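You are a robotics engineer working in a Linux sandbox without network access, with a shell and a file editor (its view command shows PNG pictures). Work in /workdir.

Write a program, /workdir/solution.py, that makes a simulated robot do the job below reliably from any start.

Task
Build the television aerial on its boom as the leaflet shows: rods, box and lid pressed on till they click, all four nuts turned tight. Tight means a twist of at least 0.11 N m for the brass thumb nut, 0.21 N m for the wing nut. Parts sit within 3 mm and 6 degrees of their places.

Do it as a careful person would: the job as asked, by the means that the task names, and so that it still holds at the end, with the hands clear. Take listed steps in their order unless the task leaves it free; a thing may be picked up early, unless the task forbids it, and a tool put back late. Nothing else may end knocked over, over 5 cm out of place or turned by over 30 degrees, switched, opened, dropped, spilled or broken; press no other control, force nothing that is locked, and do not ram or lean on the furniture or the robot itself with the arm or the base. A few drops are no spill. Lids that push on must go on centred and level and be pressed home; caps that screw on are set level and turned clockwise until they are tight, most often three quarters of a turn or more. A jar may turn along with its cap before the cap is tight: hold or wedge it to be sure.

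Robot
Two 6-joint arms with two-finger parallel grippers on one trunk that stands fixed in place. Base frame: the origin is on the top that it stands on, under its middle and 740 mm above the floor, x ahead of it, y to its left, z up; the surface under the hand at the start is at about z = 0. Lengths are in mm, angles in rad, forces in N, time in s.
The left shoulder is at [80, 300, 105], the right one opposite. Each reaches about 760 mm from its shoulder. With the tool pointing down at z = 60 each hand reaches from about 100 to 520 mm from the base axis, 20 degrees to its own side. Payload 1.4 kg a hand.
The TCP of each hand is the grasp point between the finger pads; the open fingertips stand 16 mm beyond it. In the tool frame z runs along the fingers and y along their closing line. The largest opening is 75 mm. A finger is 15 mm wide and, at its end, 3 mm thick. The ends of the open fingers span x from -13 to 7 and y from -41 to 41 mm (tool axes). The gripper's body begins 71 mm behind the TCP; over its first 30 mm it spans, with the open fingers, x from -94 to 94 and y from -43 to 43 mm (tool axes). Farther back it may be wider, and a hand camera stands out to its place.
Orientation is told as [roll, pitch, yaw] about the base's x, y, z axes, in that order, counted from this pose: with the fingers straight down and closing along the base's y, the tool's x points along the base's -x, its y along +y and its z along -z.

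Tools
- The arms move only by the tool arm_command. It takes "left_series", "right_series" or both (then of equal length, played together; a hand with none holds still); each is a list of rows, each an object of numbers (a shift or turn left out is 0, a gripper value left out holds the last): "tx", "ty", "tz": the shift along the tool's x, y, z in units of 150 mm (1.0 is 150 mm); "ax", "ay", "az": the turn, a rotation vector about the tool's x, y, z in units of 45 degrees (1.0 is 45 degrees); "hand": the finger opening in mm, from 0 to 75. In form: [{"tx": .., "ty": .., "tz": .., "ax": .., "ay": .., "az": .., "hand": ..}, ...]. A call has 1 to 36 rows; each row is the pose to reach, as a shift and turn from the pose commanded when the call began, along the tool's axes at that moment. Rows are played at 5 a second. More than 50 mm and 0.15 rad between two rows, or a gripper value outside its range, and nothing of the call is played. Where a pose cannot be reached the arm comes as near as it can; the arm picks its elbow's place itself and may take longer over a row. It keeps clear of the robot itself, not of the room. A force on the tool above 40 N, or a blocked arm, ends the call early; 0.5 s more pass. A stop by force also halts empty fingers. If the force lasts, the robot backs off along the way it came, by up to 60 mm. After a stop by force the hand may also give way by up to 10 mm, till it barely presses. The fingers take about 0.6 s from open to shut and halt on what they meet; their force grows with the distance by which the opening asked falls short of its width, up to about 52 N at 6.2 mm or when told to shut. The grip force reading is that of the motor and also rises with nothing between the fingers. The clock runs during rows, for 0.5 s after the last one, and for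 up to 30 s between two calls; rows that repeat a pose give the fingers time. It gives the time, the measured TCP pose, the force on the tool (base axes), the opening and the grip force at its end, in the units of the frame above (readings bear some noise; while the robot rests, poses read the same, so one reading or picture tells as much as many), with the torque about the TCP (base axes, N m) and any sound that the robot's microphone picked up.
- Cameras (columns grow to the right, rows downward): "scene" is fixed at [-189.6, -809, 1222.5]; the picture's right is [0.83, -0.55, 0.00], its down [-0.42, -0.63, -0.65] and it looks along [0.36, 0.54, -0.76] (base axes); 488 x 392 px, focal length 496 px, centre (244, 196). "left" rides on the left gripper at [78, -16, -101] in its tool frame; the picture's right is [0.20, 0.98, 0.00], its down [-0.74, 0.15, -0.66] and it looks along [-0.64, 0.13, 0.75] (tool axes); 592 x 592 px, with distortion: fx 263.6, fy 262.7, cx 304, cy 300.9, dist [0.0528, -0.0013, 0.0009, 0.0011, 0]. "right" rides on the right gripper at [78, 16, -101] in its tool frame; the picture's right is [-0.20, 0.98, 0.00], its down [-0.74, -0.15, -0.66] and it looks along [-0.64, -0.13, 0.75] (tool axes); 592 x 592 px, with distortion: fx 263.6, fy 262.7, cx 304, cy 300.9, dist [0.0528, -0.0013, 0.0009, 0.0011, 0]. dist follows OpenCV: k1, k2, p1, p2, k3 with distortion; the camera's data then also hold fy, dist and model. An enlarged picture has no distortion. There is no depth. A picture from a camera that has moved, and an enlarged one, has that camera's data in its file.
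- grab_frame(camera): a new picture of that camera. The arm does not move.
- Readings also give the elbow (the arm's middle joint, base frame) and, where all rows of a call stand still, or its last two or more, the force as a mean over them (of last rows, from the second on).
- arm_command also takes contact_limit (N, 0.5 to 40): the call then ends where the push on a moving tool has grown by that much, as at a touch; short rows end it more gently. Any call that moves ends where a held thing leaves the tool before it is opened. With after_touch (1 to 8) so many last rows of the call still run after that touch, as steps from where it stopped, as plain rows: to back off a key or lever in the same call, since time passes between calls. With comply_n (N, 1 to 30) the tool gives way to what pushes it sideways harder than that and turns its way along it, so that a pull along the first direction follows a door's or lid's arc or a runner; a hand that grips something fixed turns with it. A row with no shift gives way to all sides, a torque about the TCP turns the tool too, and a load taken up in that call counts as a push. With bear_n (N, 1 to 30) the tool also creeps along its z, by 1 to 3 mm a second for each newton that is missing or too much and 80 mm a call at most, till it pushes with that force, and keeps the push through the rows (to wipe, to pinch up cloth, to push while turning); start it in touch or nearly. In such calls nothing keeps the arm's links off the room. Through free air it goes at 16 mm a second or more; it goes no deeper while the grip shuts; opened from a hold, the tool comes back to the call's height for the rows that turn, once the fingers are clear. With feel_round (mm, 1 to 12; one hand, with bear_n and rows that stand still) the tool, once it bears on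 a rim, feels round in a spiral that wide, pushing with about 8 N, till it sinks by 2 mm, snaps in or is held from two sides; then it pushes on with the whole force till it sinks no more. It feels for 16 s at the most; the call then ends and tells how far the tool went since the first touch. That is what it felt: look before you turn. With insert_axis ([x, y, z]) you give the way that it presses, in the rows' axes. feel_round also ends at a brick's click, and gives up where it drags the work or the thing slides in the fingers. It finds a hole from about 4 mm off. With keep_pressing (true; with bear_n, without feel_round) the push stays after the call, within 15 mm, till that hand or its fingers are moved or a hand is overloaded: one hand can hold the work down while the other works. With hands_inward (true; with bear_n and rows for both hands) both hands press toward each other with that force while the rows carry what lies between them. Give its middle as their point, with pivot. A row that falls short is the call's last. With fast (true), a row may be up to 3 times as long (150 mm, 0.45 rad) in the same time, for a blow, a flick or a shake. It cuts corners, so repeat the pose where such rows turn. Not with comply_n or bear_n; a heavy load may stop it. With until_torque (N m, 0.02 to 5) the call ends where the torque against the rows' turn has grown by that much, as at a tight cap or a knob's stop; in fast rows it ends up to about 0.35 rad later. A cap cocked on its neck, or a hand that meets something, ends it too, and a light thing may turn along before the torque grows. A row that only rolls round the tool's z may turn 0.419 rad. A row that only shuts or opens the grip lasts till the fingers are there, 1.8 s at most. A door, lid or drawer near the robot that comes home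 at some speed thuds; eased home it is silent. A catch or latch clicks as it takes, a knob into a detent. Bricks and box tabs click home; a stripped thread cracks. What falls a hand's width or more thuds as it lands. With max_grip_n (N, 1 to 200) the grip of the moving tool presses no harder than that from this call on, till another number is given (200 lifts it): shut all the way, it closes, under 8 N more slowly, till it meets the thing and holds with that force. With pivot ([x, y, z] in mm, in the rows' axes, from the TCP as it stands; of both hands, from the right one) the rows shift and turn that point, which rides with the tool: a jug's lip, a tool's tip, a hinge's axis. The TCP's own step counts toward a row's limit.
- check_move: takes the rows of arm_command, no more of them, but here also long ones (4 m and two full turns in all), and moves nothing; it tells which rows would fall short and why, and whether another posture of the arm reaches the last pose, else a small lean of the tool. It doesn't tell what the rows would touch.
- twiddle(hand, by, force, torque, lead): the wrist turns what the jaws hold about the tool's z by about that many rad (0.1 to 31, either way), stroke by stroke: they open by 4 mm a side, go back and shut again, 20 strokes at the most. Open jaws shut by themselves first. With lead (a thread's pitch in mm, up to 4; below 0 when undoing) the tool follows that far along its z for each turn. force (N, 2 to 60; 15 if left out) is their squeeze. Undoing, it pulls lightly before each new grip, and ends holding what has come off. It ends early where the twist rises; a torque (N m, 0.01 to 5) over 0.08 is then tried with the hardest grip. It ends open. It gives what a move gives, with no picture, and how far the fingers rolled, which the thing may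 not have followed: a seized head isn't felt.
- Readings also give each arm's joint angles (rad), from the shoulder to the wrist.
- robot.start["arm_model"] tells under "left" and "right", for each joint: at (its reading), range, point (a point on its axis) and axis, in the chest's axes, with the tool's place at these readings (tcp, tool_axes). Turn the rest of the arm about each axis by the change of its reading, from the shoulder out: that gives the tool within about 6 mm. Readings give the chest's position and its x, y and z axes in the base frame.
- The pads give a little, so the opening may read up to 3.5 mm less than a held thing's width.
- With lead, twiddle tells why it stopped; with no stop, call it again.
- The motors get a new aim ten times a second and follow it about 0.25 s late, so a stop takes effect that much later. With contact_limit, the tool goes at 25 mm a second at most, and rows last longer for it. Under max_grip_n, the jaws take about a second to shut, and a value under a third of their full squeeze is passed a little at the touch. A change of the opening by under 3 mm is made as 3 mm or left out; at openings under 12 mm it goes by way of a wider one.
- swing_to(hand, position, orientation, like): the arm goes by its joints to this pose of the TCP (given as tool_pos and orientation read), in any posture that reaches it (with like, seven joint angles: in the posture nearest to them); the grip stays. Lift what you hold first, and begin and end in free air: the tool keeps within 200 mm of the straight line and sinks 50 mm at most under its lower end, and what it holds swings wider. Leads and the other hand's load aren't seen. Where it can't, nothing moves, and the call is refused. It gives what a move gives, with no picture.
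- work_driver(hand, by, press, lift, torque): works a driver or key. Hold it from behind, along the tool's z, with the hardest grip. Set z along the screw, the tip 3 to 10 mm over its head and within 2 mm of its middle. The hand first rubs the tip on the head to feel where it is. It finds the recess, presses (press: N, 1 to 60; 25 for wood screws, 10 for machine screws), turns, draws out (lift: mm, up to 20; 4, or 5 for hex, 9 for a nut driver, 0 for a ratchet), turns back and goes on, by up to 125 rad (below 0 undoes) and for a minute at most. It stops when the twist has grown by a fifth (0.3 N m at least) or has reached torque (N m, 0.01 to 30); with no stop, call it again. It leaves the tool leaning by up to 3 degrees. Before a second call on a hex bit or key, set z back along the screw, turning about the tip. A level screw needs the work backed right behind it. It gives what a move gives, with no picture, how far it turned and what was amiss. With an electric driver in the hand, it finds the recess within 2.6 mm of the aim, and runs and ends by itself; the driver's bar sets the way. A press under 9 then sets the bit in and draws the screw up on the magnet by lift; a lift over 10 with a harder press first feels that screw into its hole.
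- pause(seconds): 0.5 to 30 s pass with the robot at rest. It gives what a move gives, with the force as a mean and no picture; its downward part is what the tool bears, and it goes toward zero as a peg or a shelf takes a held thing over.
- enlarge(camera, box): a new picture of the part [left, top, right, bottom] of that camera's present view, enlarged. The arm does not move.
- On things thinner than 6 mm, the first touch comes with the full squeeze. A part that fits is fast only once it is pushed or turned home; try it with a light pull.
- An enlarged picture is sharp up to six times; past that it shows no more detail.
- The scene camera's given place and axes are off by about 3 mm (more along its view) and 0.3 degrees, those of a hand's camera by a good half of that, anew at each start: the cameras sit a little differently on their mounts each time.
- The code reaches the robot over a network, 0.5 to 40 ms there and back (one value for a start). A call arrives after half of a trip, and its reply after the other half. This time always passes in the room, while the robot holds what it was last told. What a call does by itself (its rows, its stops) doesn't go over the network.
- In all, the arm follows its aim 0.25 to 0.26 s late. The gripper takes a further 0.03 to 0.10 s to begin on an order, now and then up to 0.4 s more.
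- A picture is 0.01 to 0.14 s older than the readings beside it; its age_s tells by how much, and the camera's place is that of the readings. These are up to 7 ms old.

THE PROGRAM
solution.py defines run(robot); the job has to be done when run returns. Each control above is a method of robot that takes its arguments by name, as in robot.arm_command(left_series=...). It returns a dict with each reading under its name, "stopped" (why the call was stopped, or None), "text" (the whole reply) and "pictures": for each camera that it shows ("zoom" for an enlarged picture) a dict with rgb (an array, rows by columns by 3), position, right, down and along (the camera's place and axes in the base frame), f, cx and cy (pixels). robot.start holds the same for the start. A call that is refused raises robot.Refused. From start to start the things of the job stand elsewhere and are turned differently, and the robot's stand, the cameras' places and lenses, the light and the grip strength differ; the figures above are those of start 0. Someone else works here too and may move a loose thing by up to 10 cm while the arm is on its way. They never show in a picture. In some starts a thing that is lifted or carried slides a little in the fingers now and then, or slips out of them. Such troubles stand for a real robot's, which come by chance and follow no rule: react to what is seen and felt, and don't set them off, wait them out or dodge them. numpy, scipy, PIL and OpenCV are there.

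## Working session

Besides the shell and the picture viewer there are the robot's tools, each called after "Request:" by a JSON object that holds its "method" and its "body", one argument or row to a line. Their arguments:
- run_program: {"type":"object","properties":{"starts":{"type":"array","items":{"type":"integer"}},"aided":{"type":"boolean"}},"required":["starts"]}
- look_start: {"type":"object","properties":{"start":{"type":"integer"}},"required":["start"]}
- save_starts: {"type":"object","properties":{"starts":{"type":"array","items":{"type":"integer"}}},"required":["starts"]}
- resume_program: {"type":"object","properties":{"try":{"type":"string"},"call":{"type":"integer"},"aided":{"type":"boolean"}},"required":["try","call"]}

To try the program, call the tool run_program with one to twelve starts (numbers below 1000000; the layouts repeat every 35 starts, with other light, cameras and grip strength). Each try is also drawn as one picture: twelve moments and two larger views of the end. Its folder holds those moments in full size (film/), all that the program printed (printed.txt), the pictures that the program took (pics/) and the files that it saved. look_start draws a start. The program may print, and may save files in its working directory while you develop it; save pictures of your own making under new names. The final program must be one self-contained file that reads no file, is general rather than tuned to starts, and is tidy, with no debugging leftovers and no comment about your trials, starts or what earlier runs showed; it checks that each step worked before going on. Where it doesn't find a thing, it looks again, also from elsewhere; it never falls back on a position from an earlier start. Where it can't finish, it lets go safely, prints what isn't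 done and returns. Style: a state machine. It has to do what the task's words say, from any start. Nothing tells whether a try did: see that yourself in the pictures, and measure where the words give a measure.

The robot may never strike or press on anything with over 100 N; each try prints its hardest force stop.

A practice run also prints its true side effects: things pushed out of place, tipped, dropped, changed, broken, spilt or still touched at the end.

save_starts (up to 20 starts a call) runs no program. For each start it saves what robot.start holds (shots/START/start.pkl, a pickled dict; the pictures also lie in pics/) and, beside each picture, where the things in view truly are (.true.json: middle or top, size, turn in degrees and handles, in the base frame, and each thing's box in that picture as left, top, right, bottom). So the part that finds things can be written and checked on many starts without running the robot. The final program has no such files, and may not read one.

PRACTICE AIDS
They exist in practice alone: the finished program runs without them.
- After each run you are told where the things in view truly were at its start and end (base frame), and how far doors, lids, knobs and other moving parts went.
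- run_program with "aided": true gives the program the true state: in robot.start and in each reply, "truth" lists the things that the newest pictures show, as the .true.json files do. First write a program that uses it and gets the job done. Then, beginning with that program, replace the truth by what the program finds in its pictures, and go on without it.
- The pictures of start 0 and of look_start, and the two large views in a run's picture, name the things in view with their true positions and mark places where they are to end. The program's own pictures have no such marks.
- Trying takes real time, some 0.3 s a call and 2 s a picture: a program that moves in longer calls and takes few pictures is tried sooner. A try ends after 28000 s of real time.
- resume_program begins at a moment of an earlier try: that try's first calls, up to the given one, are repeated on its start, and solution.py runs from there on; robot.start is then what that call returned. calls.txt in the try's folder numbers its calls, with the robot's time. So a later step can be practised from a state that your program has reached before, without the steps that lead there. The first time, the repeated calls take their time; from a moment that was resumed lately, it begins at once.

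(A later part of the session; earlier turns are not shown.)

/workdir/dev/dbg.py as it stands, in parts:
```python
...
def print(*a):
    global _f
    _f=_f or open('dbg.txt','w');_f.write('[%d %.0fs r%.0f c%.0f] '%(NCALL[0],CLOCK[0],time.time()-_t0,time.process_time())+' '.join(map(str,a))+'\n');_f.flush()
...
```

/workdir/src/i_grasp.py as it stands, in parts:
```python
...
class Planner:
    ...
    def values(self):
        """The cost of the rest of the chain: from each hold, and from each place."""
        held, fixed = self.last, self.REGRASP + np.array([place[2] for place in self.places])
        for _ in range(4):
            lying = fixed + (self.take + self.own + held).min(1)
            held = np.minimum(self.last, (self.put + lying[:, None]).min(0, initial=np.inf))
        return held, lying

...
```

View /workdir/v/a.jpg

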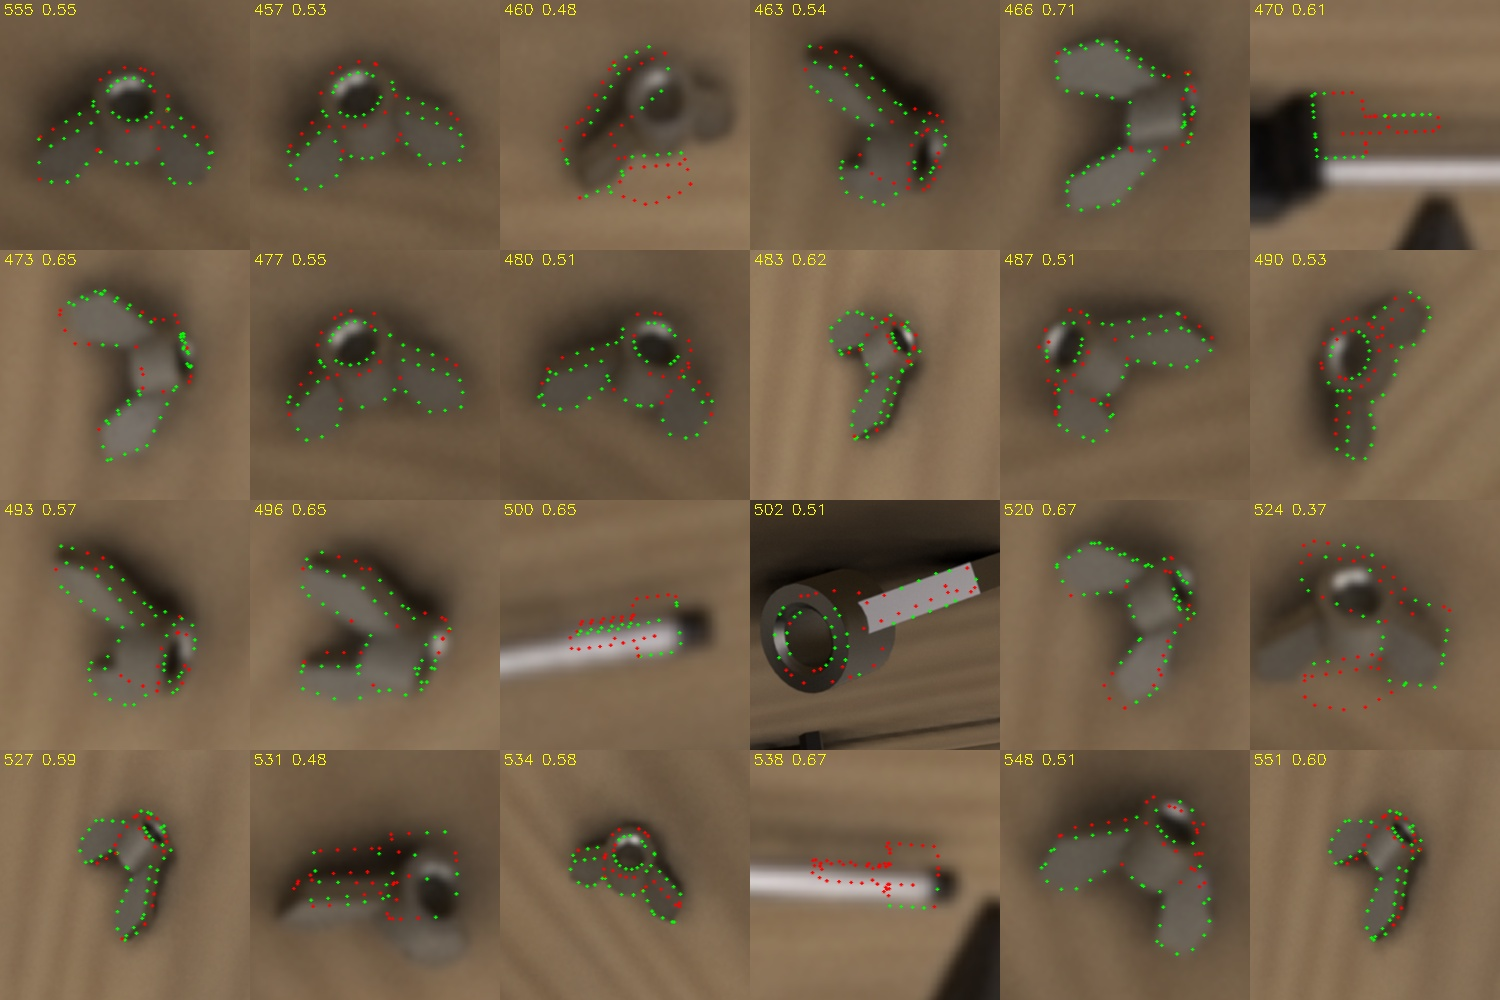

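```bash
cd /workdir; cat src/d_arm.py
```

```text
# ---------------------------------------------------------------------------
# An arm: its kinematics, the errors of its readings, and moving it in spite of friction
# ---------------------------------------------------------------------------

LINKS = np.array([(0, 0, 0), (20, 0, 105), (0, 0, 264), (-60, 0, 245), (0, 0, 74), (0, 0, 0)], float)
WRIST_TO_TCP = np.array([44.0, 0.0, 166.4])
HAND_CORNERS = np.array([(100, 0, -104), (90, -35, -104), (-5, 50, -62), (-5, -50, -62),
                         (-95, 35, -75), (-95, -35, -75)])
STIFFNESS = np.array([80, 80, 80, 10, 10, 10.0])                    # N m / rad
PLAY = np.array([2.6, 0.5, 0.3, 1.0, 1.6, 0.7]) * 1e-3              # rad, between a motor and its link
JUMP = 5e-3                                                         # rad, of a joint that breaks loose
# Errors of the readings: six joint zeros (rad), the base's place (mm), and four joints' sag (rad / N m).
ERROR_MEAN = np.r_[np.zeros(9), np.array([0.04, 0.0, 0.40, 0.35]) * DEG]
ERROR_SPREAD = np.r_[np.array([0.5, 0.4, 0.4, 3, 2.5, 3]) * DEG, 2, 2, 1.5, np.array([0.025, 0.04, 0.15, 0.3]) * DEG]


class Trouble(Exception):
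    """A step has not gone as planned."""


class NoWay(Trouble):
    """A move could not be planned, so nothing has moved."""


def turns_about(axis, angles):
    """Rotation matrices about the x, y or z axis (0, 1 or 2)."""
    i, j = (axis + 1) % 3, (axis + 2) % 3
    R = np.zeros(np.shape(angles) + (3, 3))
    R[..., axis, axis] = 1
    R[..., i, i] = R[..., j, j] = np.cos(angles)
    R[..., j, i] = np.sin(angles)
    R[..., i, j] = -np.sin(angles)
    return R


class Kinematics:
    """All methods take one posture or pose, or a stack of them."""

    def __init__(self, model, chest):
        joints = [0, 1, 3, 4, 5, 6]
        self.base = np.r_[np.add(model["point"][0], chest)[:2], 0.0]
        self.mirror = math.copysign(1, self.base[1])
        self.limits = np.array(model["range"])[joints].T
        self.signs = np.array([-self.mirror, 1, 1, 1, -self.mirror, -self.mirror])
        self.home = np.array(model["at"])[joints]
        self.errors = ERROR_MEAN.copy()

    @property
    def foot_shift(self):
        """The readings are true at the home posture: the arm's foot is off by what the joint zeros do there."""
        read, true = self.chain(self.home + np.outer((0, 1), self.errors[:6]))[0][:, :3, 3]
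        return self.errors[6:9] + read - true

    def chain(self, q):
        """The tool's pose as the robot reckons it, and each joint's place and axis."""
        angles = (q - np.array([0, 0, 0, 0, math.pi / 2, 0])) * self.signs
        R, p, places, axes = np.eye(3), self.base + np.zeros(q.shape[:-1] + (3,)), [], []
        for i, axis in enumerate((2, 1, 1, 1, 0, 2)):
            p = p + R @ LINKS[i]
            R = R @ turns_about(axis, angles[..., i])
            places.append(p)
            axes.append(R[..., axis] * self.signs[i])
        T = np.zeros(q.shape[:-1] + (4, 4))
        T[..., :3, :3], T[..., :3, 3], T[..., 3, 3] = R, p + R @ WRIST_TO_TCP, 1
        return T, np.stack(places, -2), np.stack(axes, -2)

    def roll(self, q):
        """How far the hand is turned clockwise about its z."""
        return q[..., 5] * self.signs[5]

    def jacobian(self, q):
        T, places, axes = self.chain(q)
        return np.concatenate([np.cross(axes, T[..., None, :3, 3] - places), axes], -1).swapaxes(-1, -2)

    def own_clearance(self, q, opening):
        """How far the hand and its camera are from both arms' feet, and from their own shoulder and upper arm."""
        T, places, _ = self.chain(q)
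        tips = [(0, side * (opening / 2 + 2), 14) for side in (1, -1)]
        P = carry_all(T, np.r_[HAND_CORNERS, tips] * (1, self.mirror, 1))
        foot = np.min([np.linalg.norm(np.maximum(np.abs(P - self.base * (1, side, 1)) - (35, 100, 52), 0), axis=-1)
                       for side in (1, -1)], axis=0) - 24
        P, upper = P - places[..., 1:2, :], (places[..., 2:3, :] - places[..., 1:2, :]) / LINKS[2, 2]
        across = P - upper * np.maximum(np.sum(P * upper, -1, keepdims=True), 0)
        return np.min([foot, np.linalg.norm(P, axis=-1) - 65, np.linalg.norm(across, axis=-1) - 37], axis=(0, -1))

    def strain(self, q, force):
        """How far beyond the posture the joints have to aim for the tool to push with this force (N)."""
        return np.sum(self.jacobian(q)[..., :3, :] * np.asarray(force)[..., None], -2) / 1000 / STIFFNESS

    def weight_torques(self, q):
        """Torques (N m) of the arm's own weight on its four middle joints."""
        T, places, axes = self.chain(q)
        ends = np.concatenate([places[..., 2:, :], T[..., None, :3, 3]], -2)
        middles, masses = (places[..., 1:, :] + ends) / 2, np.array([1.2, 1.0, 0.4, 0.4, 0.7])
        moments = [np.einsum("k,...kj->...j", masses[i:], middles[..., i:, :] - places[..., i + 1, None, :])
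                   for i in range(4)]
        return np.sum(np.cross(np.stack(moments, -2), -9.81e-3 * Z) * axes[..., 1:5, :], -1)

    def bend(self, q):
        """True joint angles less the read ones."""
        bend = self.errors[:6] + np.zeros_like(q)
        bend[..., 1:5] += self.errors[9:] * self.weight_torques(q)
        return bend

    def pose_at(self, q):
        """The tool's true pose at these readings."""
        T = self.chain(q + self.bend(q))[0]
        T[..., :3, 3] += self.foot_shift
        return T

    def error_slopes(self, q):
        """The tool's nudge for a unit of each error."""
        J = self.jacobian(q + self.bend(q))
        at_home = np.eye(6, 3) @ self.jacobian(self.home + self.errors[:6])[:3]
        return np.c_[J - at_home, np.eye(6, 3), J[:, 1:5] * self.weight_torques(q)]

    def solve(self, T):
        """The readings at which the tool truly has this pose, and their margin to the joints' ends (rad)."""
        R = T[..., :3, :3]
        x, y, z = np.moveaxis(T[..., :3, 3] - R @ WRIST_TO_TCP - self.base - self.foot_shift, -1, 0)
        azimuth = np.arctan2(y, x)
        R = turns_about(2, -azimuth) @ R
        pitch = np.arctan2(R[..., 0, 2], R[..., 2, 2]) % (2 * math.pi)
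        out = np.hypot(x, y) - LINKS[4, 2] * np.sin(pitch) - LINKS[1, 0]
        up = z - LINKS[4, 2] * np.cos(pitch) - LINKS[1, 2]
        upper, fore = norm(LINKS[2]), norm(LINKS[3])
        stretch = (out ** 2 + up ** 2 - upper ** 2 - fore ** 2) / (2 * upper * fore)
        fold = np.arccos(np.clip(stretch, -1, 1))
        shoulder = np.arctan2(out, up) - np.arctan2(fore * np.sin(fold), upper + fore * np.cos(fold))
        elbow = fold - math.atan2(LINKS[3, 0], LINKS[3, 2])
        q = np.stack([azimuth, shoulder, elbow, pitch - shoulder - elbow, -np.arcsin(np.clip(R[..., 1, 2], -1, 1)),
                      np.arctan2(R[..., 1, 0], R[..., 1, 1])], -1) * self.signs
        q[..., 4] += math.pi / 2
        q -= self.bend(q - self.bend(q))
        margin = np.minimum(q - self.limits[0], self.limits[1] - q).min(-1)
        return q, np.minimum(margin, np.minimum(1.5 * (0.985 - stretch), shoulder + 0.75))


def line_between(A, B, step_mm=30.0, step_rad=0.1):
    """Poses along the straight way from A to B, without A."""
    d = gap(A, B)
    n = max(1, math.ceil(max(norm(d[:3]) / step_mm, norm(d[3:]) / step_rad)))
    return np.array([nudge(A, d * k / n) for k in range(1, n + 1)])


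class Arm(Kinematics):
    """The motors stop short of their aim by their friction, so each row leads its goal by that much."""

    def __init__(self, robot, side):
        super().__init__(robot.start["arm_model"][side], robot.start["chest position"])
        self.robot, self.side = robot, side
        self.mount = CAMERA[side]
        self.friction = np.array([4.5, 13, 11, 12, 11, 9]) * 1e-3
        self.droop = np.zeros(6)
        self.slack = np.zeros(6)              # on which side of its play each link is, -1 to 1
        self.motors = None
        self.clicks = 0                       # heard during this arm's calls: the snaps, less the pops that undo them
        self.trail = collections.deque(maxlen=20)   # the postures in which the last moves began, the latest first
        self.note(robot.start)
        self.aim, self.aim_known = self.motors.copy(), False
        self.hand = self.opening

    def note(self, reply):
        """Take over the readings of a reply."""
        motors = np.array(reply[self.side + "_joint angles"])[[0, 1, 3, 4, 5, 6]]
        if self.motors is not None:
            self.slack = np.clip(self.slack + (motors - self.motors) / PLAY, -1, 1)
        self.motors, self.q = motors, motors - PLAY * self.slack
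        self.pose = self.pose_at(self.q)
        self.opening = reply[self.side + "_finger_gap"]
        self.force = np.array(reply.get(self.side + "_mean force", reply[self.side + "_contact_force"]))
        self.reply = reply

    def call(self, tool, **arguments):
        try:
            reply = getattr(self.robot, tool)(**arguments)
        except self.robot.Refused as refusal:
            raise Trouble(f"{tool} was refused: {refusal}") from refusal
        heard = str(reply.get("heard"))
        self.clicks += heard.count("snap") - heard.count("pop")
        if self.side + "_joint angles" in reply:
            self.note(reply)
        return reply

    def send(self, aims, hand=None, **options):
        """Play these joint aims as rows.  Returns why the robot stopped early, or None."""
        for first in range(0, len(aims), 36):
            chunk = np.array(aims[first:first + 36])
            rows = []
            for T in inv(self.chain(self.aim)[0]) @ self.chain(chunk)[0]:
                numbers = np.r_[T[:3, 3] / 150, rotvec(T[:3, :3]) / (45 * DEG)]
                rows.append(dict(zip(("tx", "ty", "tz", "ax", "ay", "az"), numbers.tolist())))
            if hand is not None:
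                rows[0]["hand"] = self.hand = float(hand)
            reply = self.call("arm_command", **{self.side + "_series": rows}, **options)
            stopped = reply["stopped"] or next((key for key in reply if "out of reach" in key), None)
            self.aim = chunk[-1]
            if stopped:
                self.aim, self.aim_known = self.motors.copy(), False
                return stopped
        return None

    def anchor(self):
        """Give the robot an absolute aim where the arm is now, since the errors of rows add up.  It ends any push."""
        aim = np.clip(self.motors - self.droop, self.limits[0] + 0.02, self.limits[1] - 0.02)
        T = self.chain(aim)[0]
        with contextlib.suppress(Trouble):
            reply = self.call("swing_to", hand=self.side, position=T[:3, 3].tolist(),
                              orientation=Rotation.from_matrix(T[:3, :3] @ DOWN).as_euler("xyz").tolist(),
                              like=np.insert(aim, 2, 0).tolist())
            self.aim, self.aim_known = aim, not reply["stopped"]

    def follow(self, path, push=(0, 0, 0), free=False, **options):
        """Go through these postures.  push gives a force (N) to bear with, for all rows or for each."""
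        path = np.atleast_2d(path)
        loads = self.strain(path, push)
        held, way, aims = self.q.copy(), np.zeros(6), []
        for q, load in zip(path, loads):
            moves = np.abs(q - held) > 2e-3
            way[moves], held[moves] = np.sign(q - held)[moves], q[moves]
            aims.append(held + way * (self.friction + PLAY) + load - self.droop)
        rest = aims[-1] - way * self.friction
        before, rows = self.aim, []
        for aim in aims + [aims[-1], rest]:
            aim = np.clip(aim, self.limits[0] + 0.003, self.limits[1] - 0.003)
            distance, angle = apart(*self.chain(np.array([before, aim]))[0])
            n = 1 + int(max(distance / 44, angle / 0.13))
            rows += [before + (aim - before) * k / n for k in range(1, n + 1)]
            before = aim
        self.trail.appendleft(self.q)
        stopped = self.send(rows, **options)
        if free and self.aim_known:
            miss = self.q - path[-1]
            if np.abs(miss).max() > 0.035:
                self.aim_known = False
            else:
                far = np.abs(path[-1] - (path[-3] if len(path) > 2 else self.trail[0])) > 0.01
                self.friction = np.clip(self.friction - 0.15 * far * way * miss, 0.002, 0.04)
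                self.droop += 0.15 * far * miss
        return stopped

    def glide(self, T, step_mm=30.0, step_rad=0.1, **options):
        """Take the tool to a pose along a straight line."""
        path, margin = self.solve(line_between(self.pose, T, step_mm, step_rad))
        if margin.min() < -0.03:
            raise NoWay("a pose is out of reach")
        return self.follow(path, **options)

    def withdraw(self, way):
        """Take the hand away by a shift.  Where the arm cannot go straight on, the shoulder gains the height."""
        path, margin = self.solve(line_between(self.pose, pose(way) @ self.pose, 12))
        path = [self.q, *path[np.cumprod(margin > -0.01) > 0]]
        short = self.pose[2, 3] + way[2] - self.pose_at(path[-1])[2, 3]
        if short > 2:
            path += list(path[-1] + np.outer((0.5, 1), np.eye(6)[1] * short / self.jacobian(path[-1])[2, 1]))
        return self.follow(path[1:] or path)

    def inch(self, steps):
        """Turn single joints by a little.  They stick and then jump, so each is led more and more until it has gone."""
        way = np.sign(steps) * (np.abs(steps) > JUMP / 2)
        goal = self.q + steps
        for lead in (0.5, 0.7, 0.9, 1.1, 1.3, 1.6, 2.0, None):
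            going = (way * (goal - self.q) > JUMP / 2) & (lead is not None)
            aim = np.where(going, goal + way * (PLAY + (lead or 0) * self.friction), self.motors) - self.droop
            stopped = way.any() and self.send([np.where(way != 0, aim, self.aim)])
            if stopped or not going.any():
                return stopped

    def settle(self, T, within=1.2):
        """Correct what is left between the TCP and a place close by: by the wrist, and one more joint for the depth."""
        for _ in range(3):
            miss, J = gap(self.pose, T)[:3], self.jacobian(self.q)[:3]
            deep = max((1, 2), key=lambda joint: abs(J[:, joint] @ self.pose[:3, 2]))
            joints = [3, 4] + [deep] * bool(abs(miss @ self.pose[:3, 2]) > max(within, 0.4 * self.height_doubt))
            steps = np.zeros(6)
            steps[joints] = np.clip(np.linalg.lstsq(J[:, joints], miss, rcond=None)[0], -0.04, 0.04)
            if norm(miss) < within or np.abs(steps).max() < JUMP / 2 or self.inch(steps):
                return

    def feel_round(self):
        """Bear down on a rim, and let the robot seek the way in along a spiral."""
        self.send([self.aim] * 3, bear_n=5, feel_round=3, insert_axis=(-self.chain(self.aim)[0][2, :3]).tolist())
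        self.anchor()

    def press(self, T, clicks):
        """Bear down at this pose harder and harder, until the count of clicks has reached this number."""
        q = self.solve(T)[0]
        for force in range(9, 40, 3):
            if self.follow([q, q], push=-force * Z) or self.clicks >= clicks:
                break
        self.follow([q, q], push=np.outer((force / 2 * self.aim_known, 0), -Z))

    def grip(self, opening, **options):
        """Open or shut the fingers, and give them time to get there."""
        self.send([self.aim] * 4, hand=opening, **options)

    def look(self, points=None, border=1.15):
        """A picture of the hand's camera; enlarged round these points, if any are given."""
        box_px = None if points is None else self.frame_round(points, border)
        if box_px is None:
            view = View(self.call("grab_frame", camera=self.side)["pictures"][self.side])
        else:
            view = View(self.call("enlarge", camera=self.side, box=box_px)["pictures"]["zoom"])
        view.pose = self.pose @ self.mount
        view.height_doubt = self.height_doubt
        return view

    @property
    def height_doubt(self):
        """By how much the hand's height may be misjudged: the farther the arm is stretched, the more."""
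        return max(1.3, (norm((self.pose[:3, 3] - self.base)[:2]) - 280) / 75)

    def frame_round(self, points, border):
        """The square part of the picture that holds these points, or None if that is most of it."""
        uv = self.lens.pixels(carry(inv(self.pose @ self.mount), points))
        low, high = np.clip(uv.min(0), 0, self.lens.size), np.clip(uv.max(0), 0, self.lens.size)
        side = max(border * (high - low).max(), self.lens.size[0] / 6)
        if side > 0.75 * self.lens.size[0]:
            return None
        corner = np.clip((low + high - side) / 2, 0, self.lens.size - side)
        return [int(v) for v in (*corner, *(corner + side))]

    def lens(self):
        return View(self.robot.start["pictures"][self.side])
```

```bash
cd /workdir; cat src/k_mount.py src/l_screw.py; cat dev/mr.py dev/mu.py dev/mp.py
```

```text
# ---------------------------------------------------------------------------
# Bringing a held part onto its seat
# ---------------------------------------------------------------------------

FIRST_ROLL = -1.75                           # rad: the wrist's roll when it begins to turn a nut


class Search:
    """How likely the way in lies at each offset from where the pictures show it."""
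    GRID = np.stack(np.mgrid[-3:3.1:0.25, -3:3.1:0.25], -1).reshape(-1, 2)
    CATCH = 0.9                              # mm by which a part may miss, and still go in

    def __init__(self):
        self.odds = (1 + (self.GRID ** 2).sum(1) / 2) ** -2.5

    def catches(self, across, axes=(1, 1)):
        return 0.85 / (1 + (np.linalg.norm((self.GRID - across) * axes, axis=-1) / self.CATCH) ** 6)

    def best(self):
        return self.GRID[np.argmax(self.catches(self.GRID[:, None]) @ self.odds)]

    def missed(self, across, axes=(1, 1)):
        self.odds = self.odds * (1 - self.catches(across, axes))


class Fitter:
    """Is guided by pictures of both the part and what it goes on.  boom is the boom's pose as this arm meets it."""

    def __init__(self, cell, load, seat):
        self.cell, self.load, self.arm, self.seat, self.boom = cell, load, load.arm, seat, cell.boom
        self.twin, self.clicks_before = np.eye(4), self.arm.clicks
        self.opening = load.opening          # to which the fingers have room to open at the seat
        self.landed = None                   # the offset at which the part has last been stopped

    def can_reach(self):
        """Choose which way round the part goes on.  Returns whether the hand can take it there, held as it is."""
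        seat, twins = self.seat, self.load.kind.twins
        if seat.fixing == "screws":
            twins = [turn(Z, yaw * DEG) for yaw in range(0, 360, 5)]
        lowest = 0.0 if seat.fixing == "clicks" else 2.5
        tools = np.array([seat.pose(self.cell.boom) @ shift(0, 0, lowest) @ twin @ self.load.G for twin in twins])
        for narrower in seat.narrower:
            opening = opening_for(self.load.grasp.width) - narrower
            costs = access_cost(self.cell.obstacles(self.arm), from_above(tools, seat.entry + 5, 20), opening)
            if seat.fixing == "screws":
                costs += 5 * np.abs(self.arm.roll(self.arm.solve(tools)[0]) - FIRST_ROLL)
            if np.isfinite(costs.min()) and self.arm in mounting_arms(self.cell, seat):
                self.twin, self.opening = twins[np.argmin(costs)], opening
                return True
        self.cell.misfits.append((self.arm, self.load.grasp))
        return False

    def tool_at(self, height):
        """The tool's pose with the part so high above its seat."""
        return self.seat.pose(self.boom) @ shift(0, 0, height) @ self.twin @ self.load.G

    def offset(self):
        """The nudge of the part's key point from its place, along the boom's axes."""
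        key = shift(*self.seat.key)
        return gap(key, inv(self.seat.pose(self.boom)) @ self.arm.pose @ inv(self.load.G) @ inv(self.twin) @ key)

    @property
    def height(self):
        return self.offset()[2]

    @property
    def clicked(self):
        return self.arm.clicks > self.clicks_before

    def slopes(self):
        """How the offset changes with each joint."""
        key = carry(self.load.part.pose @ inv(self.twin), self.seat.key)
        to_boom = np.kron(np.eye(2), self.boom[:3, :3].T)
        return to_boom @ lever(key - self.arm.pose[:3, 3]) @ self.arm.jacobian(self.arm.q)

    def find_boom(self, view, doubt, guide=None):
        hidden_by = [(self.load.kind.shape, self.load.part.pose), self.load.hand()]
        found = self.cell.find_boom_at(self.seat, view, self.boom, doubt, hidden_by, guide)
        self.boom = self.boom if found is None else found
        return found is not None

    def look_close(self, doubt_mm=1.2):
        seat = np.clip(self.load.kind.skin, (-42, -42, -15), (42, 42, 0))
        if self.load.kind in (BASE, REFLECTOR, ROD):
            seat = np.r_[seat, [(0, -50, 0), (0, 42, 0)]]
        view = self.arm.look(np.r_[self.load.close_up(), carry(self.seat.pose(self.boom), seat)], 1.1)
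        if not self.load.examine(view, [self.load.G], 0.6, 1.0):
            self.load.check()
        on_base = self.load.kind in (DIPOLE, BOARD, THUMB_NUT)
        if doubt_mm > 2 or not on_base:
            self.find_boom(view, trust((doubt_mm, doubt_mm, 0.1), 0.1))
        if on_base:
            self.find_boom(view, trust((1.0, 1.0, 0.1), 0.1), BASE)

    def hover(self):
        """Carry the part to above its seat, and look at both."""
        points = carry(self.seat.pose(self.boom), self.load.kind.skin)
        clear = 8 - self.cell.obstacles(self.arm).loose.above(points).min()
        self.load.carry_to(self.tool_at(max(self.seat.entry + 14, clear)))
        self.load.check()
        if not any(self.find_boom(self.arm.look(), trust(mm, 0.6)) for mm in (2.0, 5.0)):
            raise Trouble("the boom does not show under the hand")

    def steer(self, across, height):
        """Move the key point by the fewest joints: the wrist's for the side, the shoulder's for the height."""
        off, J = self.offset(), self.slopes()
        miss = np.r_[np.subtract(across, off[:2]), height - off[2], -off[5]]
        miss[2:] *= np.abs(miss[2:]) > (1.2, 0.009 if self.seat.fixing != "screws" else np.inf)
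        joints = [3, 4] + [1] * bool(miss[2]) + [5] * bool(miss[3])
        rows = [0, 1] + [2] * bool(miss[2]) + [5] * bool(miss[3])
        steps = np.zeros(6)
        steps[joints] = np.linalg.solve(J[np.ix_(rows, joints)], miss[np.minimum(rows, 3)])
        self.load.moved(self.arm.inch(steps))
        return np.abs(steps).max() > JUMP / 2

    def shoulder_step(self, height):
        """The shoulder alone raises or lowers the part nearly on its line."""
        return np.eye(6)[1] * (height - self.height) / self.slopes()[2, 1]

    def line_up(self, across):
        """Hold the part just above its entry, so that it will come down this far beside the middle."""
        entry = self.seat.entry
        for doubt_mm in (2.5, 1.2, 1.2, 1.2, 1.2):
            self.look_close(doubt_mm)
            off, drift = self.offset(), self.slopes()[:2, 1] / self.slopes()[2, 1]
            if norm(off[3:5]) > 0.06:
                self.load.move(self.tool_at(entry + 3.5), step_mm=4, step_rad=0.03)
                continue
            close = norm(off[:2] - (off[2] - entry) * drift - across) < 0.45 and off[2] > entry
            square = abs(off[5]) < 0.015 or self.seat.fixing == "screws"
            if close and square or not self.steer(across + 2.5 * drift, entry + 2.5):
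                return

    def caught(self, height):
        """Whether the part has been stopped above this height, and stays there when the hand feels for the way in."""
        def too_high():
            self.look_close()
            return self.height > height and not self.clicked

        if not too_high():
            return False
        self.landed = self.offset()
        self.arm.feel_round()
        self.load.moved(None)
        return too_high()

    def enter(self):
        """Get the part onto its studs or into its hole, and down to its stop.

        A picture tells depth worst.  Where the part stays on the entry's rim, its height is known from that touch."""
        entry, stop, lifted, search = self.seat.entry, self.seat.stop, 0.0, Search()
        for _ in range(8):
            self.load.move(self.tool_at(entry + 3), step_mm=3, step_rad=0.03)
            self.line_up(search.best())
            self.load.moved(self.arm.follow(self.arm.q + np.outer((0.5, 1), self.shoulder_step(entry - 5.5))))
            if self.caught(entry - 2.8):
                lift = np.clip(lifted + self.landed[2] + 0.4 - entry, -2, 2) - lifted
                sight = carry(self.arm.pose, self.arm.mount[:3, 3]) - self.seat.pose(self.boom)[:3, 3] - entry * Z
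                self.boom, lifted = pose(sight * lift / sight[2]) @ self.boom, lifted + lift
                search.missed(self.landed[:2] - (sight * lift / sight[2])[:2])
                continue
            if self.height > stop + 1 and not self.clicked:
                self.load.move(self.tool_at(stop - 2), step_mm=3)
            if not self.caught(stop + 2.8):
                return
            search.missed(self.landed[:2], (0, 1) if self.seat.fixing == "clicks" else (1, 1))
        raise Trouble(f"the {self.load.kind.name} does not go on")

    def press(self):
        """Press the part home.  The lid takes the base home as well, should that have popped out meanwhile."""
        wanted = self.clicks_before + 1
        if self.load.kind is LID:
            wanted = max(wanted, 2 - sum(arm.clicks for arm in self.cell.arms if arm is not self.arm))
        if self.arm.clicks < wanted:
            self.arm.press(self.tool_at(self.height), wanted)


# ---------------------------------------------------------------------------
# Turning a nut tight
# ---------------------------------------------------------------------------

@dataclass
class Thread:
    pitch: float            # mm
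    tight: float            # N m, as the task asks
    behind: float           # rad by which the pads lag the nut, so that their squeeze helps to turn it


THREADS = {WING_NUT: Thread(1.0, 0.21, 0.13), THUMB_NUT: Thread(0.7, 0.11, 0.0)}


class Winder:
    """Turns a nut that is on its stud, stroke by stroke.  nut is its pose as this arm meets it."""

    def __init__(self, cell, arm, seat):
        self.cell, self.arm, self.seat, self.kind, self.thread = cell, arm, seat, seat.kind, THREADS[seat.kind]
        self.grasp = next(grasp for grasp in GRASPS[seat.kind] if grasp.mounts)
        self.opening = self.grasp.width + 11
        self.nut = self.upright(seat.part.pose)
        self.G = inv(self.nut) @ arm.pose
        self.wanted = 1.35 * self.thread.tight + STIFFNESS[5] * np.clip(arm.friction[5], 0.007, 0.016)   # as read

    @staticmethod
    def upright(T):
        return shift(0, 0, T[2, 3]) @ level(T)

    def twist(self):
        return self.arm.reply[self.arm.side + "_torque"][2]

    def turned(self, angle):
        return self.nut @ shift(0, 0, -self.thread.pitch * angle / (2 * math.pi)) @ turn(Z, -angle)

    def room(self):
        """The turns, from here to the end of the wrist's roll."""
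        turns = np.arange(0.13, 4.4, 0.13)
        q, margin = self.arm.solve(np.array([self.turned(a) @ self.G for a in turns]))
        return turns[np.cumprod((margin > 0.0) & (self.arm.roll(q) < -FIRST_ROLL + 0.2)) > 0]

    def wind(self, turns, **options):
        """Turn the nut clockwise, bearing on it lightly.  Returns why the robot stopped early, or None."""
        path = self.arm.solve(np.array([self.turned(a) @ self.G for a in turns]))[0]
        stopped = self.arm.follow(path, push=-2.5 * Z, **options)
        short = (gap(self.turned(turns[-1]) @ self.G, self.arm.pose)[5] + 0.3) % (2 * math.pi) - 0.3
        self.nut = self.turned(turns[-1] - short)
        return stopped

    def regrip(self, force, behind):
        """Let go of the nut, turn the hand back as far as it goes, and take hold again."""
        arm, G = self.arm, turn(Z, behind) @ self.grasp.pose
        arm.grip(self.opening)
        now = gap(self.nut @ G, arm.pose)[5]
        backs = np.arange(-0.5, 0.75, 1 / len(self.kind.twins)) * 2 * math.pi
        rolls = arm.roll(arm.q) - 0.92 * (backs - now)
        q, margin = arm.solve(np.array([self.nut @ turn(Z, back) @ G for back in backs]))
        backs = backs[(margin > 0) & (arm.roll(q) > FIRST_ROLL - 0.2) & (np.abs(arm.roll(q) - rolls) < 1)]
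        if not len(backs):
            raise NoWay(f"the hand cannot go back round the {self.kind.name}")
        back = backs.max()
        turns = np.linspace(now, back, 3 + int(abs(back - now) / 0.13))[1:]
        rises = np.minimum(4, 8 * np.minimum(np.abs(turns - now), np.abs(back - turns)))
        path = [self.nut @ shift(0, 0, rise) @ turn(Z, a) @ G for a, rise in zip(turns, rises)]
        stopped = arm.follow(arm.solve(np.array(path))[0])
        self.nut = self.nut @ turn(Z, back)
        self.look()
        arm.settle(self.nut @ G, 2.2)
        arm.grip(0, max_grip_n=force)
        self.G = inv(self.nut) @ arm.pose
        if stopped or abs(arm.opening - self.grasp.width + 1) > 3:
            raise Trouble(f"the fingers did not shut on the {self.kind.name}")

    def come_down(self):
        """Bring the open hand from free air round a nut that has been let go, and take hold."""
        arm = self.arm
        twin = max(self.kind.twins, key=lambda twin: arm.solve(self.nut @ twin @ self.grasp.pose)[1])
        self.nut = self.nut @ twin
        self.cell.travel(arm, arm.solve(shift(0, 0, 30) @ self.nut @ self.grasp.pose)[0], hand=self.opening)
        self.look()
        if arm.glide(self.nut @ self.grasp.pose, step_mm=6):
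            raise Trouble(f"the fingers met something at the {self.kind.name}")
        self.regrip(GRIP, 0.0)

    def look(self):
        view = self.arm.look(carry(self.nut, self.kind.skin), 1.6)
        doubt = np.linalg.inv(trust((1.5, 1.5, 1.0), (0.7, 0.7, 6 if self.kind is WING_NUT else 0.1)))
        found = seek(self.kind.shape, self.nut, view, doubt, self.cell.blockers(self.arm, self.seat.part))
        if found.score > 0.5:
            self.nut = self.upright(found.pose)

    def tighten(self):
        """Turn by small steps with the hardest grip.  Returns the greatest twist that has been read."""
        self.regrip(200, self.thread.behind)
        twists = [0.0, 0.0]
        for angle in np.arange(0.06, min(self.room()[-1], 1.6), 0.06):
            q = self.arm.solve(self.turned(angle) @ self.G)[0]
            if self.arm.send([q + self.arm.strain(q, -2.5 * Z) - self.arm.droop] * 2):
                break
            twists.append(self.twist())
            means = np.convolve(twists, np.ones(3) / 3, "valid")
            if means[-1] > self.wanted or means[-1] < 0.7 * means.max() > 0.7 * self.thread.tight:
                break
        self.nut = self.turned(-gap(self.nut @ self.G, self.arm.pose)[5])
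        self.arm.send([self.arm.motors - self.arm.droop])
        return np.convolve(twists + [0], np.ones(3) / 3, "valid").max()

    def run_down(self):
        for _ in range(40):
            turns = self.room()
            stopped = len(turns) and self.wind(turns, until_torque=0.5 * self.thread.tight)
            if (stopped or self.twist() > 0.7 * self.thread.tight) and self.tighten() > self.wanted - 0.03:
                return
            self.regrip(GRIP, self.thread.behind / 2)
        raise Trouble(f"the {self.kind.name} does not get tight")


def run(robot):
    robot=Spy(robot)
    if SPOIL and int(robot.start["left_tool_pos"][0]*10)%2: spoil()
    try:
        if CK: job,state=resume(robot)
        else: job=Job(robot);state=job.set_up
        job.run(state)
    except Exception:
        print(traceback.format_exc());raise
    _print('done',sum(s.done for s in job.seats),'of 19; cpu %.0f'%time.process_time())
SPOIL=False
class Enough(BaseException): pass
def run(robot):
    robot=Spy(robot);now=robot.start
    job,state=resume(robot);NCALL[0]=811;cell=job.cell;cell.active=None
    for a in cell.arms: a.note(now);a.aim=a.motors.copy();a.hand=a.opening;a.aim_known=False
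    job.lost[WING_NUT]=np.array([420,480,60.]);job.searches=1
    f=Job.choose
    def choose(self):
        if sum(s.done for s in self.seats)>=4 or NCALL[0]>1700: raise Enough()
        return f(self)
    Job.choose=choose
    try: job.run(job.choose)
    except Enough: pass
    except Exception:
        print(traceback.format_exc());raise
    _print('done',sum(s.done for s in job.seats),'of 19; cpu %.0f'%time.process_time())
class Enough(BaseException): pass
def run(robot):
    robot=Spy(robot)
    try:
        job,state=resume(robot)
        n0=sum(s.done for s in job.seats);c0=NCALL[0]
        f=Job.choose
        def choose(self):
            if sum(s.done for s in self.seats)>=n0+MORE or NCALL[0]>c0+CALLS: raise Enough()
            return f(self)
        Job.choose=choose
        job.run(state)
    except Enough: pass
    except Exception:
        print(traceback.format_exc());raise
    _print('done',sum(s.done for s in job.seats),'of 19; cpu %.0f'%time.process_time())
MORE,CALLS=2,260
```

```bash
cd /workdir; sed -n '545,582p' runs/061_start183/calls.txt | tr '\n' ';'; ls runs/061_start183 | head -20; cat > solution.py <<'E'
import json
import numpy as np


def show(robot, tag):
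    for cam in ("left", "right"):
        r = robot.grab_frame(camera=cam)
        t = r.get("truth")
        rows = t if isinstance(t, list) else list(t.values()) if isinstance(t, dict) else [t]
        print(tag, cam, r[cam + "_tool_pos"], r[cam + "_orientation"], r[cam + "_finger_gap"], r[cam + "_contact_force"])
        print(str([x for x in rows if any(w in str(x) for w in ("clamp", "wing", "boom"))])[:1500])


def run(robot):
    s = robot.start
    side = "left" if s["left_finger_gap"] < 45 else "right"
    print(side)
    show(robot, "held")
    robot.arm_command(**{side + "_series": [{"hand": 41}] * 4})
    show(robot, "opened")
    for k in range(3):
        robot.arm_command(**{side + "_series": [{"tz": -5 / 150}] * 2})
        show(robot, "up%d" % k)
E
```

```text
545 957.4 s arm_command;546 971.1 s arm_command;547 974.0 s arm_command;548 975.4 s arm_command;549 981.7 s arm_command;550 981.8 s enlarge;551 983.8 s arm_command;552 997.1 s arm_command;553 998.4 s arm_command;554 1004.8 s arm_command;555 1004.8 s enlarge;556 1005.6 s arm_command;557 1006.3 s arm_command;558 1007.1 s arm_command;559 1008.6 s arm_command;560 1009.5 s arm_command;561 1010.5 s arm_command;562 1011.4 s arm_command;563 1012.3 s arm_command;564 1013.3 s arm_command;565 1014.2 s arm_command;566 1015.1 s arm_command;567 1016.1 s arm_command;568 1017.0 s arm_command;569 1017.9 s arm_command;570 1018.9 s arm_command;571 1019.8 s arm_command;572 1020.7 s arm_command;573 1021.7 s arm_command;574 1022.8 s arm_command;575 1023.7 s arm_command;576 1025.3 s arm_command;577 1027.0 s arm_command;578 1027.0 s enlarge;579 1030.0 s swing_to;580 1035.3 s arm_command;581 1038.3 s arm_command;582 1039.0 s swing_to;calls.txt
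film
film.png
pics
printed.txt
solution.py
```

Request:
{"method": "resume_program", "body": {
  "try": "061_start183",
  "call": 575,
  "aided": true
}}

```text
start 183: the program crashed; ended at 1024 s after 1 calls; force stops 0; side effects: yagi strap is still touched; yagi wing1 is still touched; picture: runs/062_start183/film.png
truly, at the start (base frame, mm): folded dipole middle [355.0, 168.0, 20.0], turned -90.0 degrees; matching board middle [464.0, -58.0, 7.0], turned 114.0 degrees; mast clamp block middle [352.0, 291.0, 11.0], turned -2.0 degrees; mast clamp strap middle [446.0, 267.0, 8.0], turned 88.0 degrees; short aerial rod middle [77.0, -486.0, 8.0], turned -111.0 degrees; short aerial rod middle [379.0, -407.0, 8.0], turned -179.0 degrees; short aerial rod middle [326.0, -551.0, 8.0], turned 42.0 degrees; short aerial rod middle [407.0, -570.0, 14.0], turned -2.0 degrees; short aerial rod middle [456.0, -544.0, 8.0], turned 3.0 degrees; short aerial rod middle [167.0, -615.0, 8.0], turned -97.0 degrees; short aerial rod middle [196.0, -364.0, 8.0], turned -160.0 degrees; short aerial rod middle [427.0, -180.0, 8.0], turned -157.0 degrees; long reflector rod middle [237.0, -49.0, 8.0], turned 25.0 degrees; junction box base middle [530.0, 301.0, 19.0], turned -69.0 degrees; brass thumb nut middle [446.0, -422.0, 9.0], turned -67.0 degrees; junction box lid middle [483.0, -353.0, 18.0], turned 115.0 degrees
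truly, at the end (base frame, mm): folded dipole middle [355.0, 168.0, 20.0], turned -90.0 degrees; matching board middle [464.0, -58.0, 7.0], turned 114.0 degrees; mast clamp block middle [331.0, 56.0, 42.0], turned -90.0 degrees; mast clamp strap middle [330.0, 56.0, 61.0], turned 91.0 degrees; short aerial rod middle [77.0, -486.0, 8.0], turned -111.0 degrees; short aerial rod middle [379.0, -407.0, 8.0], turned -179.0 degrees; short aerial rod middle [326.0, -551.0, 8.0], turned 42.0 degrees; short aerial rod middle [407.0, -570.0, 14.0], turned -2.0 degrees; short aerial rod middle [532.0, -504.0, 8.0], turned 12.0 degrees; short aerial rod middle [167.0, -615.0, 8.0], turned -97.0 degrees; short aerial rod middle [427.0, -180.0, 8.0], turned -157.0 degrees; long reflector rod middle [237.0, -49.0, 8.0], turned 27.0 degrees; brass thumb nut middle [472.0, -2.0, 9.0], turned 137.0 degrees; brass thumb nut middle [446.0, -422.0, 9.0], turned -67.0 degrees; junction box lid middle [483.0, -353.0, 18.0], turned 115.0 degrees; wing nut middle [592.0, -490.0, 5.0], turned 75.0 degrees
left
Traceback (most recent call last):
  File "solution.py", line 18, in run
    show(robot, "held")
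    ~~~~^^^^^^^^^^^^^^^
  File "solution.py", line 10, in show
    print(tag, cam, r[cam + "_tool_pos"], r[cam + "_orientation"], r[cam + "_finger_gap"], r[cam + "_contact_force"])
                    ~^^^^^^^^^^^^^^^^^^^
KeyError: 'left_tool_pos'
```

```bash
cd /workdir; cat > solution.py <<'E'
import numpy as np


def show(robot, tag, r, side):
    print(tag, r[side + "_tool_pos"], r[side + "_orientation"], r[side + "_finger_gap"], r[side + "_contact_force"], r[side + "_torque"])
    t = robot.enlarge(camera=side, box=[200, 230, 400, 430]).get("truth")
    rows = t if isinstance(t, list) else list(t.values()) if isinstance(t, dict) else [t]
    for x in rows:
        if any(w in str(x) for w in ("clamp", "wing", "boom")):
            print("   ", str(x)[:200])


def run(robot):
    s = robot.start
    side = "left"
    show(robot, "held", s, side)
    show(robot, "opened", robot.arm_command(**{side + "_series": [{"hand": 41}] * 4}), side)
    for k in range(4):
        show(robot, "up%d" % k, robot.arm_command(**{side + "_series": [{"tz": -6 / 150}] * 2}), side)
E
```

```text
(no output)
```

Request:
{"method": "resume_program", "body": {
  "try": "061_start183",
  "call": 575,
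  "aided": true
}}

```text
start 183: the program ran to its end; ended at 1029 s after 11 calls; force stops 0; side effects: none; picture: runs/063_start183/film.png
truly, at the start (base frame, mm): folded dipole middle [355.0, 168.0, 20.0], turned -90.0 degrees; matching board middle [464.0, -58.0, 7.0], turned 114.0 degrees; mast clamp block middle [352.0, 291.0, 11.0], turned -2.0 degrees; mast clamp strap middle [446.0, 267.0, 8.0], turned 88.0 degrees; short aerial rod middle [77.0, -486.0, 8.0], turned -111.0 degrees; short aerial rod middle [379.0, -407.0, 8.0], turned -179.0 degrees; short aerial rod middle [326.0, -551.0, 8.0], turned 42.0 degrees; short aerial rod middle [407.0, -570.0, 14.0], turned -2.0 degrees; short aerial rod middle [456.0, -544.0, 8.0], turned 3.0 degrees; short aerial rod middle [167.0, -615.0, 8.0], turned -97.0 degrees; short aerial rod middle [196.0, -364.0, 8.0], turned -160.0 degrees; short aerial rod middle [427.0, -180.0, 8.0], turned -157.0 degrees; long reflector rod middle [237.0, -49.0, 8.0], turned 25.0 degrees; junction box base middle [530.0, 301.0, 19.0], turned -69.0 degrees; brass thumb nut middle [446.0, -422.0, 9.0], turned -67.0 degrees; junction box lid middle [483.0, -353.0, 18.0], turned 115.0 degrees
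truly, at the end (base frame, mm): folded dipole middle [355.0, 168.0, 20.0], turned -90.0 degrees; matching board middle [464.0, -58.0, 7.0], turned 114.0 degrees; mast clamp block middle [330.0, 56.0, 42.0], turned -90.0 degrees; mast clamp strap middle [330.0, 56.0, 61.0], turned 91.0 degrees; short aerial rod middle [77.0, -486.0, 8.0], turned -111.0 degrees; short aerial rod middle [379.0, -407.0, 8.0], turned -179.0 degrees; short aerial rod middle [326.0, -551.0, 8.0], turned 42.0 degrees; short aerial rod middle [407.0, -570.0, 14.0], turned -2.0 degrees; short aerial rod middle [532.0, -504.0, 8.0], turned 12.0 degrees; short aerial rod middle [167.0, -615.0, 8.0], turned -97.0 degrees; short aerial rod middle [427.0, -180.0, 8.0], turned -157.0 degrees; long reflector rod middle [237.0, -49.0, 8.0], turned 27.0 degrees; junction box base middle [530.0, 301.0, 19.0], turned -69.0 degrees; brass thumb nut middle [472.0, -2.0, 9.0], turned 137.0 degrees; brass thumb nut middle [446.0, -422.0, 9.0], turned -67.0 degrees; junction box lid middle [483.0, -353.0, 18.0], turned 115.0 degrees
held [333.1, 85.9, 84.4] [0.023, 0.0, 0.529] 28.7 [-2.6, 1.8, -0.3] [-0.12, -0.07, 0.11]
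    {'name': 'mast clamp block', 'centre': [331.0, 56.0, 42.0], 'size': [72.0, 20.0, 22.0], 'yaw': -90.0, 'tilt': 0, 'foot_top_z': [31.0, 53.0]}
    {'name': 'mast clamp strap', 'centre': [330.0, 56.0, 61.0], 'size': [72.0, 20.0, 16.0], 'yaw': 91.0, 'tilt': 0, 'foot_top_z': [53.0, 69.0]}
    {'name': 'wing nut', 'centre': [592.0, -490.0, 5.0], 'size': [30.0, 12.0, 22.0], 'yaw': 75.0, 'tilt': 108, 'foot_top_z': [-4.0, 14.0]}
opened [330.1, 89.6, 84.9] [0.042, -0.002, 0.525] 40.6 [-0.8, 1.5, 0.1] [-0.04, 0.05, -0.05]
    {'name': 'mast clamp block', 'centre': [330.0, 56.0, 42.0], 'size': [72.0, 20.0, 22.0], 'yaw': -90.0, 'tilt': 0, 'foot_top_z': [31.0, 53.0]}
    {'name': 'mast clamp strap', 'centre': [330.0, 56.0, 61.0], 'size': [72.0, 20.0, 16.0], 'yaw': 91.0, 'tilt': 0, 'foot_top_z': [53.0, 69.0]}
up0 [330.2, 89.5, 86.3] [0.042, 0.0, 0.525] 40.6 [-2.6, 2.3, -2.8] [-0.02, 0.0, -0.03]
    {'name': 'mast clamp block', 'centre': [330.0, 56.0, 43.0], 'size': [72.0, 20.0, 22.0], 'yaw': -90.0, 'tilt': 0, 'foot_top_z': [32.0, 54.0]}
    {'name': 'mast clamp strap', 'centre': [330.0, 56.0, 62.0], 'size': [72.0, 20.0, 16.0], 'yaw': 91.0, 'tilt': 0, 'foot_top_z': [54.0, 70.0]}
up1 [335.5, 86.3, 93.2] [0.021, -0.012, 0.525] 40.7 [-1.3, 1.8, -1.9] [-0.01, -0.08, 0.0]
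    {'name': 'mast clamp block', 'centre': [330.0, 56.0, 42.0], 'size': [72.0, 20.0, 22.0], 'yaw': -90.0, 'tilt': 0, 'foot_top_z': [31.0, 53.0]}
    {'name': 'mast clamp strap', 'centre': [330.0, 56.0, 61.0], 'size': [72.0, 20.0, 16.0], 'yaw': 91.0, 'tilt': 0, 'foot_top_z': [53.0, 69.0]}
up2 [335.9, 86.0, 99.3] [0.019, -0.012, 0.525] 40.7 [-1.6, 0.9, -1.6] [-0.02, -0.08, -0.03]
    {'name': 'mast clamp block', 'centre': [330.0, 56.0, 42.0], 'size': [72.0, 20.0, 22.0], 'yaw': -90.0, 'tilt': 0, 'foot_top_z': [31.0, 53.0]}
    {'name': 'mast clamp strap', 'centre': [330.0, 56.0, 61.0], 'size': [72.0, 20.0, 16.0], 'yaw': 91.0, 'tilt': 0, 'foot_top_z': [53.0, 69.0]}
up3 [336.1, 85.8, 105.5] [0.019, -0.012, 0.525] 40.7 [-1.1, 0.6, -2.2] [0.01, -0.04, -0.04]
    {'name': 'mast clamp block', 'centre': [330.0, 56.0, 42.0], 'size': [72.0, 20.0, 22.0], 'yaw': -90.0, 'tilt': 0, 'foot_top_z': [31.0, 53.0]}
    {'name': 'mast clamp strap', 'centre': [330.0, 56.0, 61.0], 'size': [72.0, 20.0, 16.0], 'yaw': 91.0, 'tilt': 0, 'foot_top_z': [53.0, 69.0]}
```

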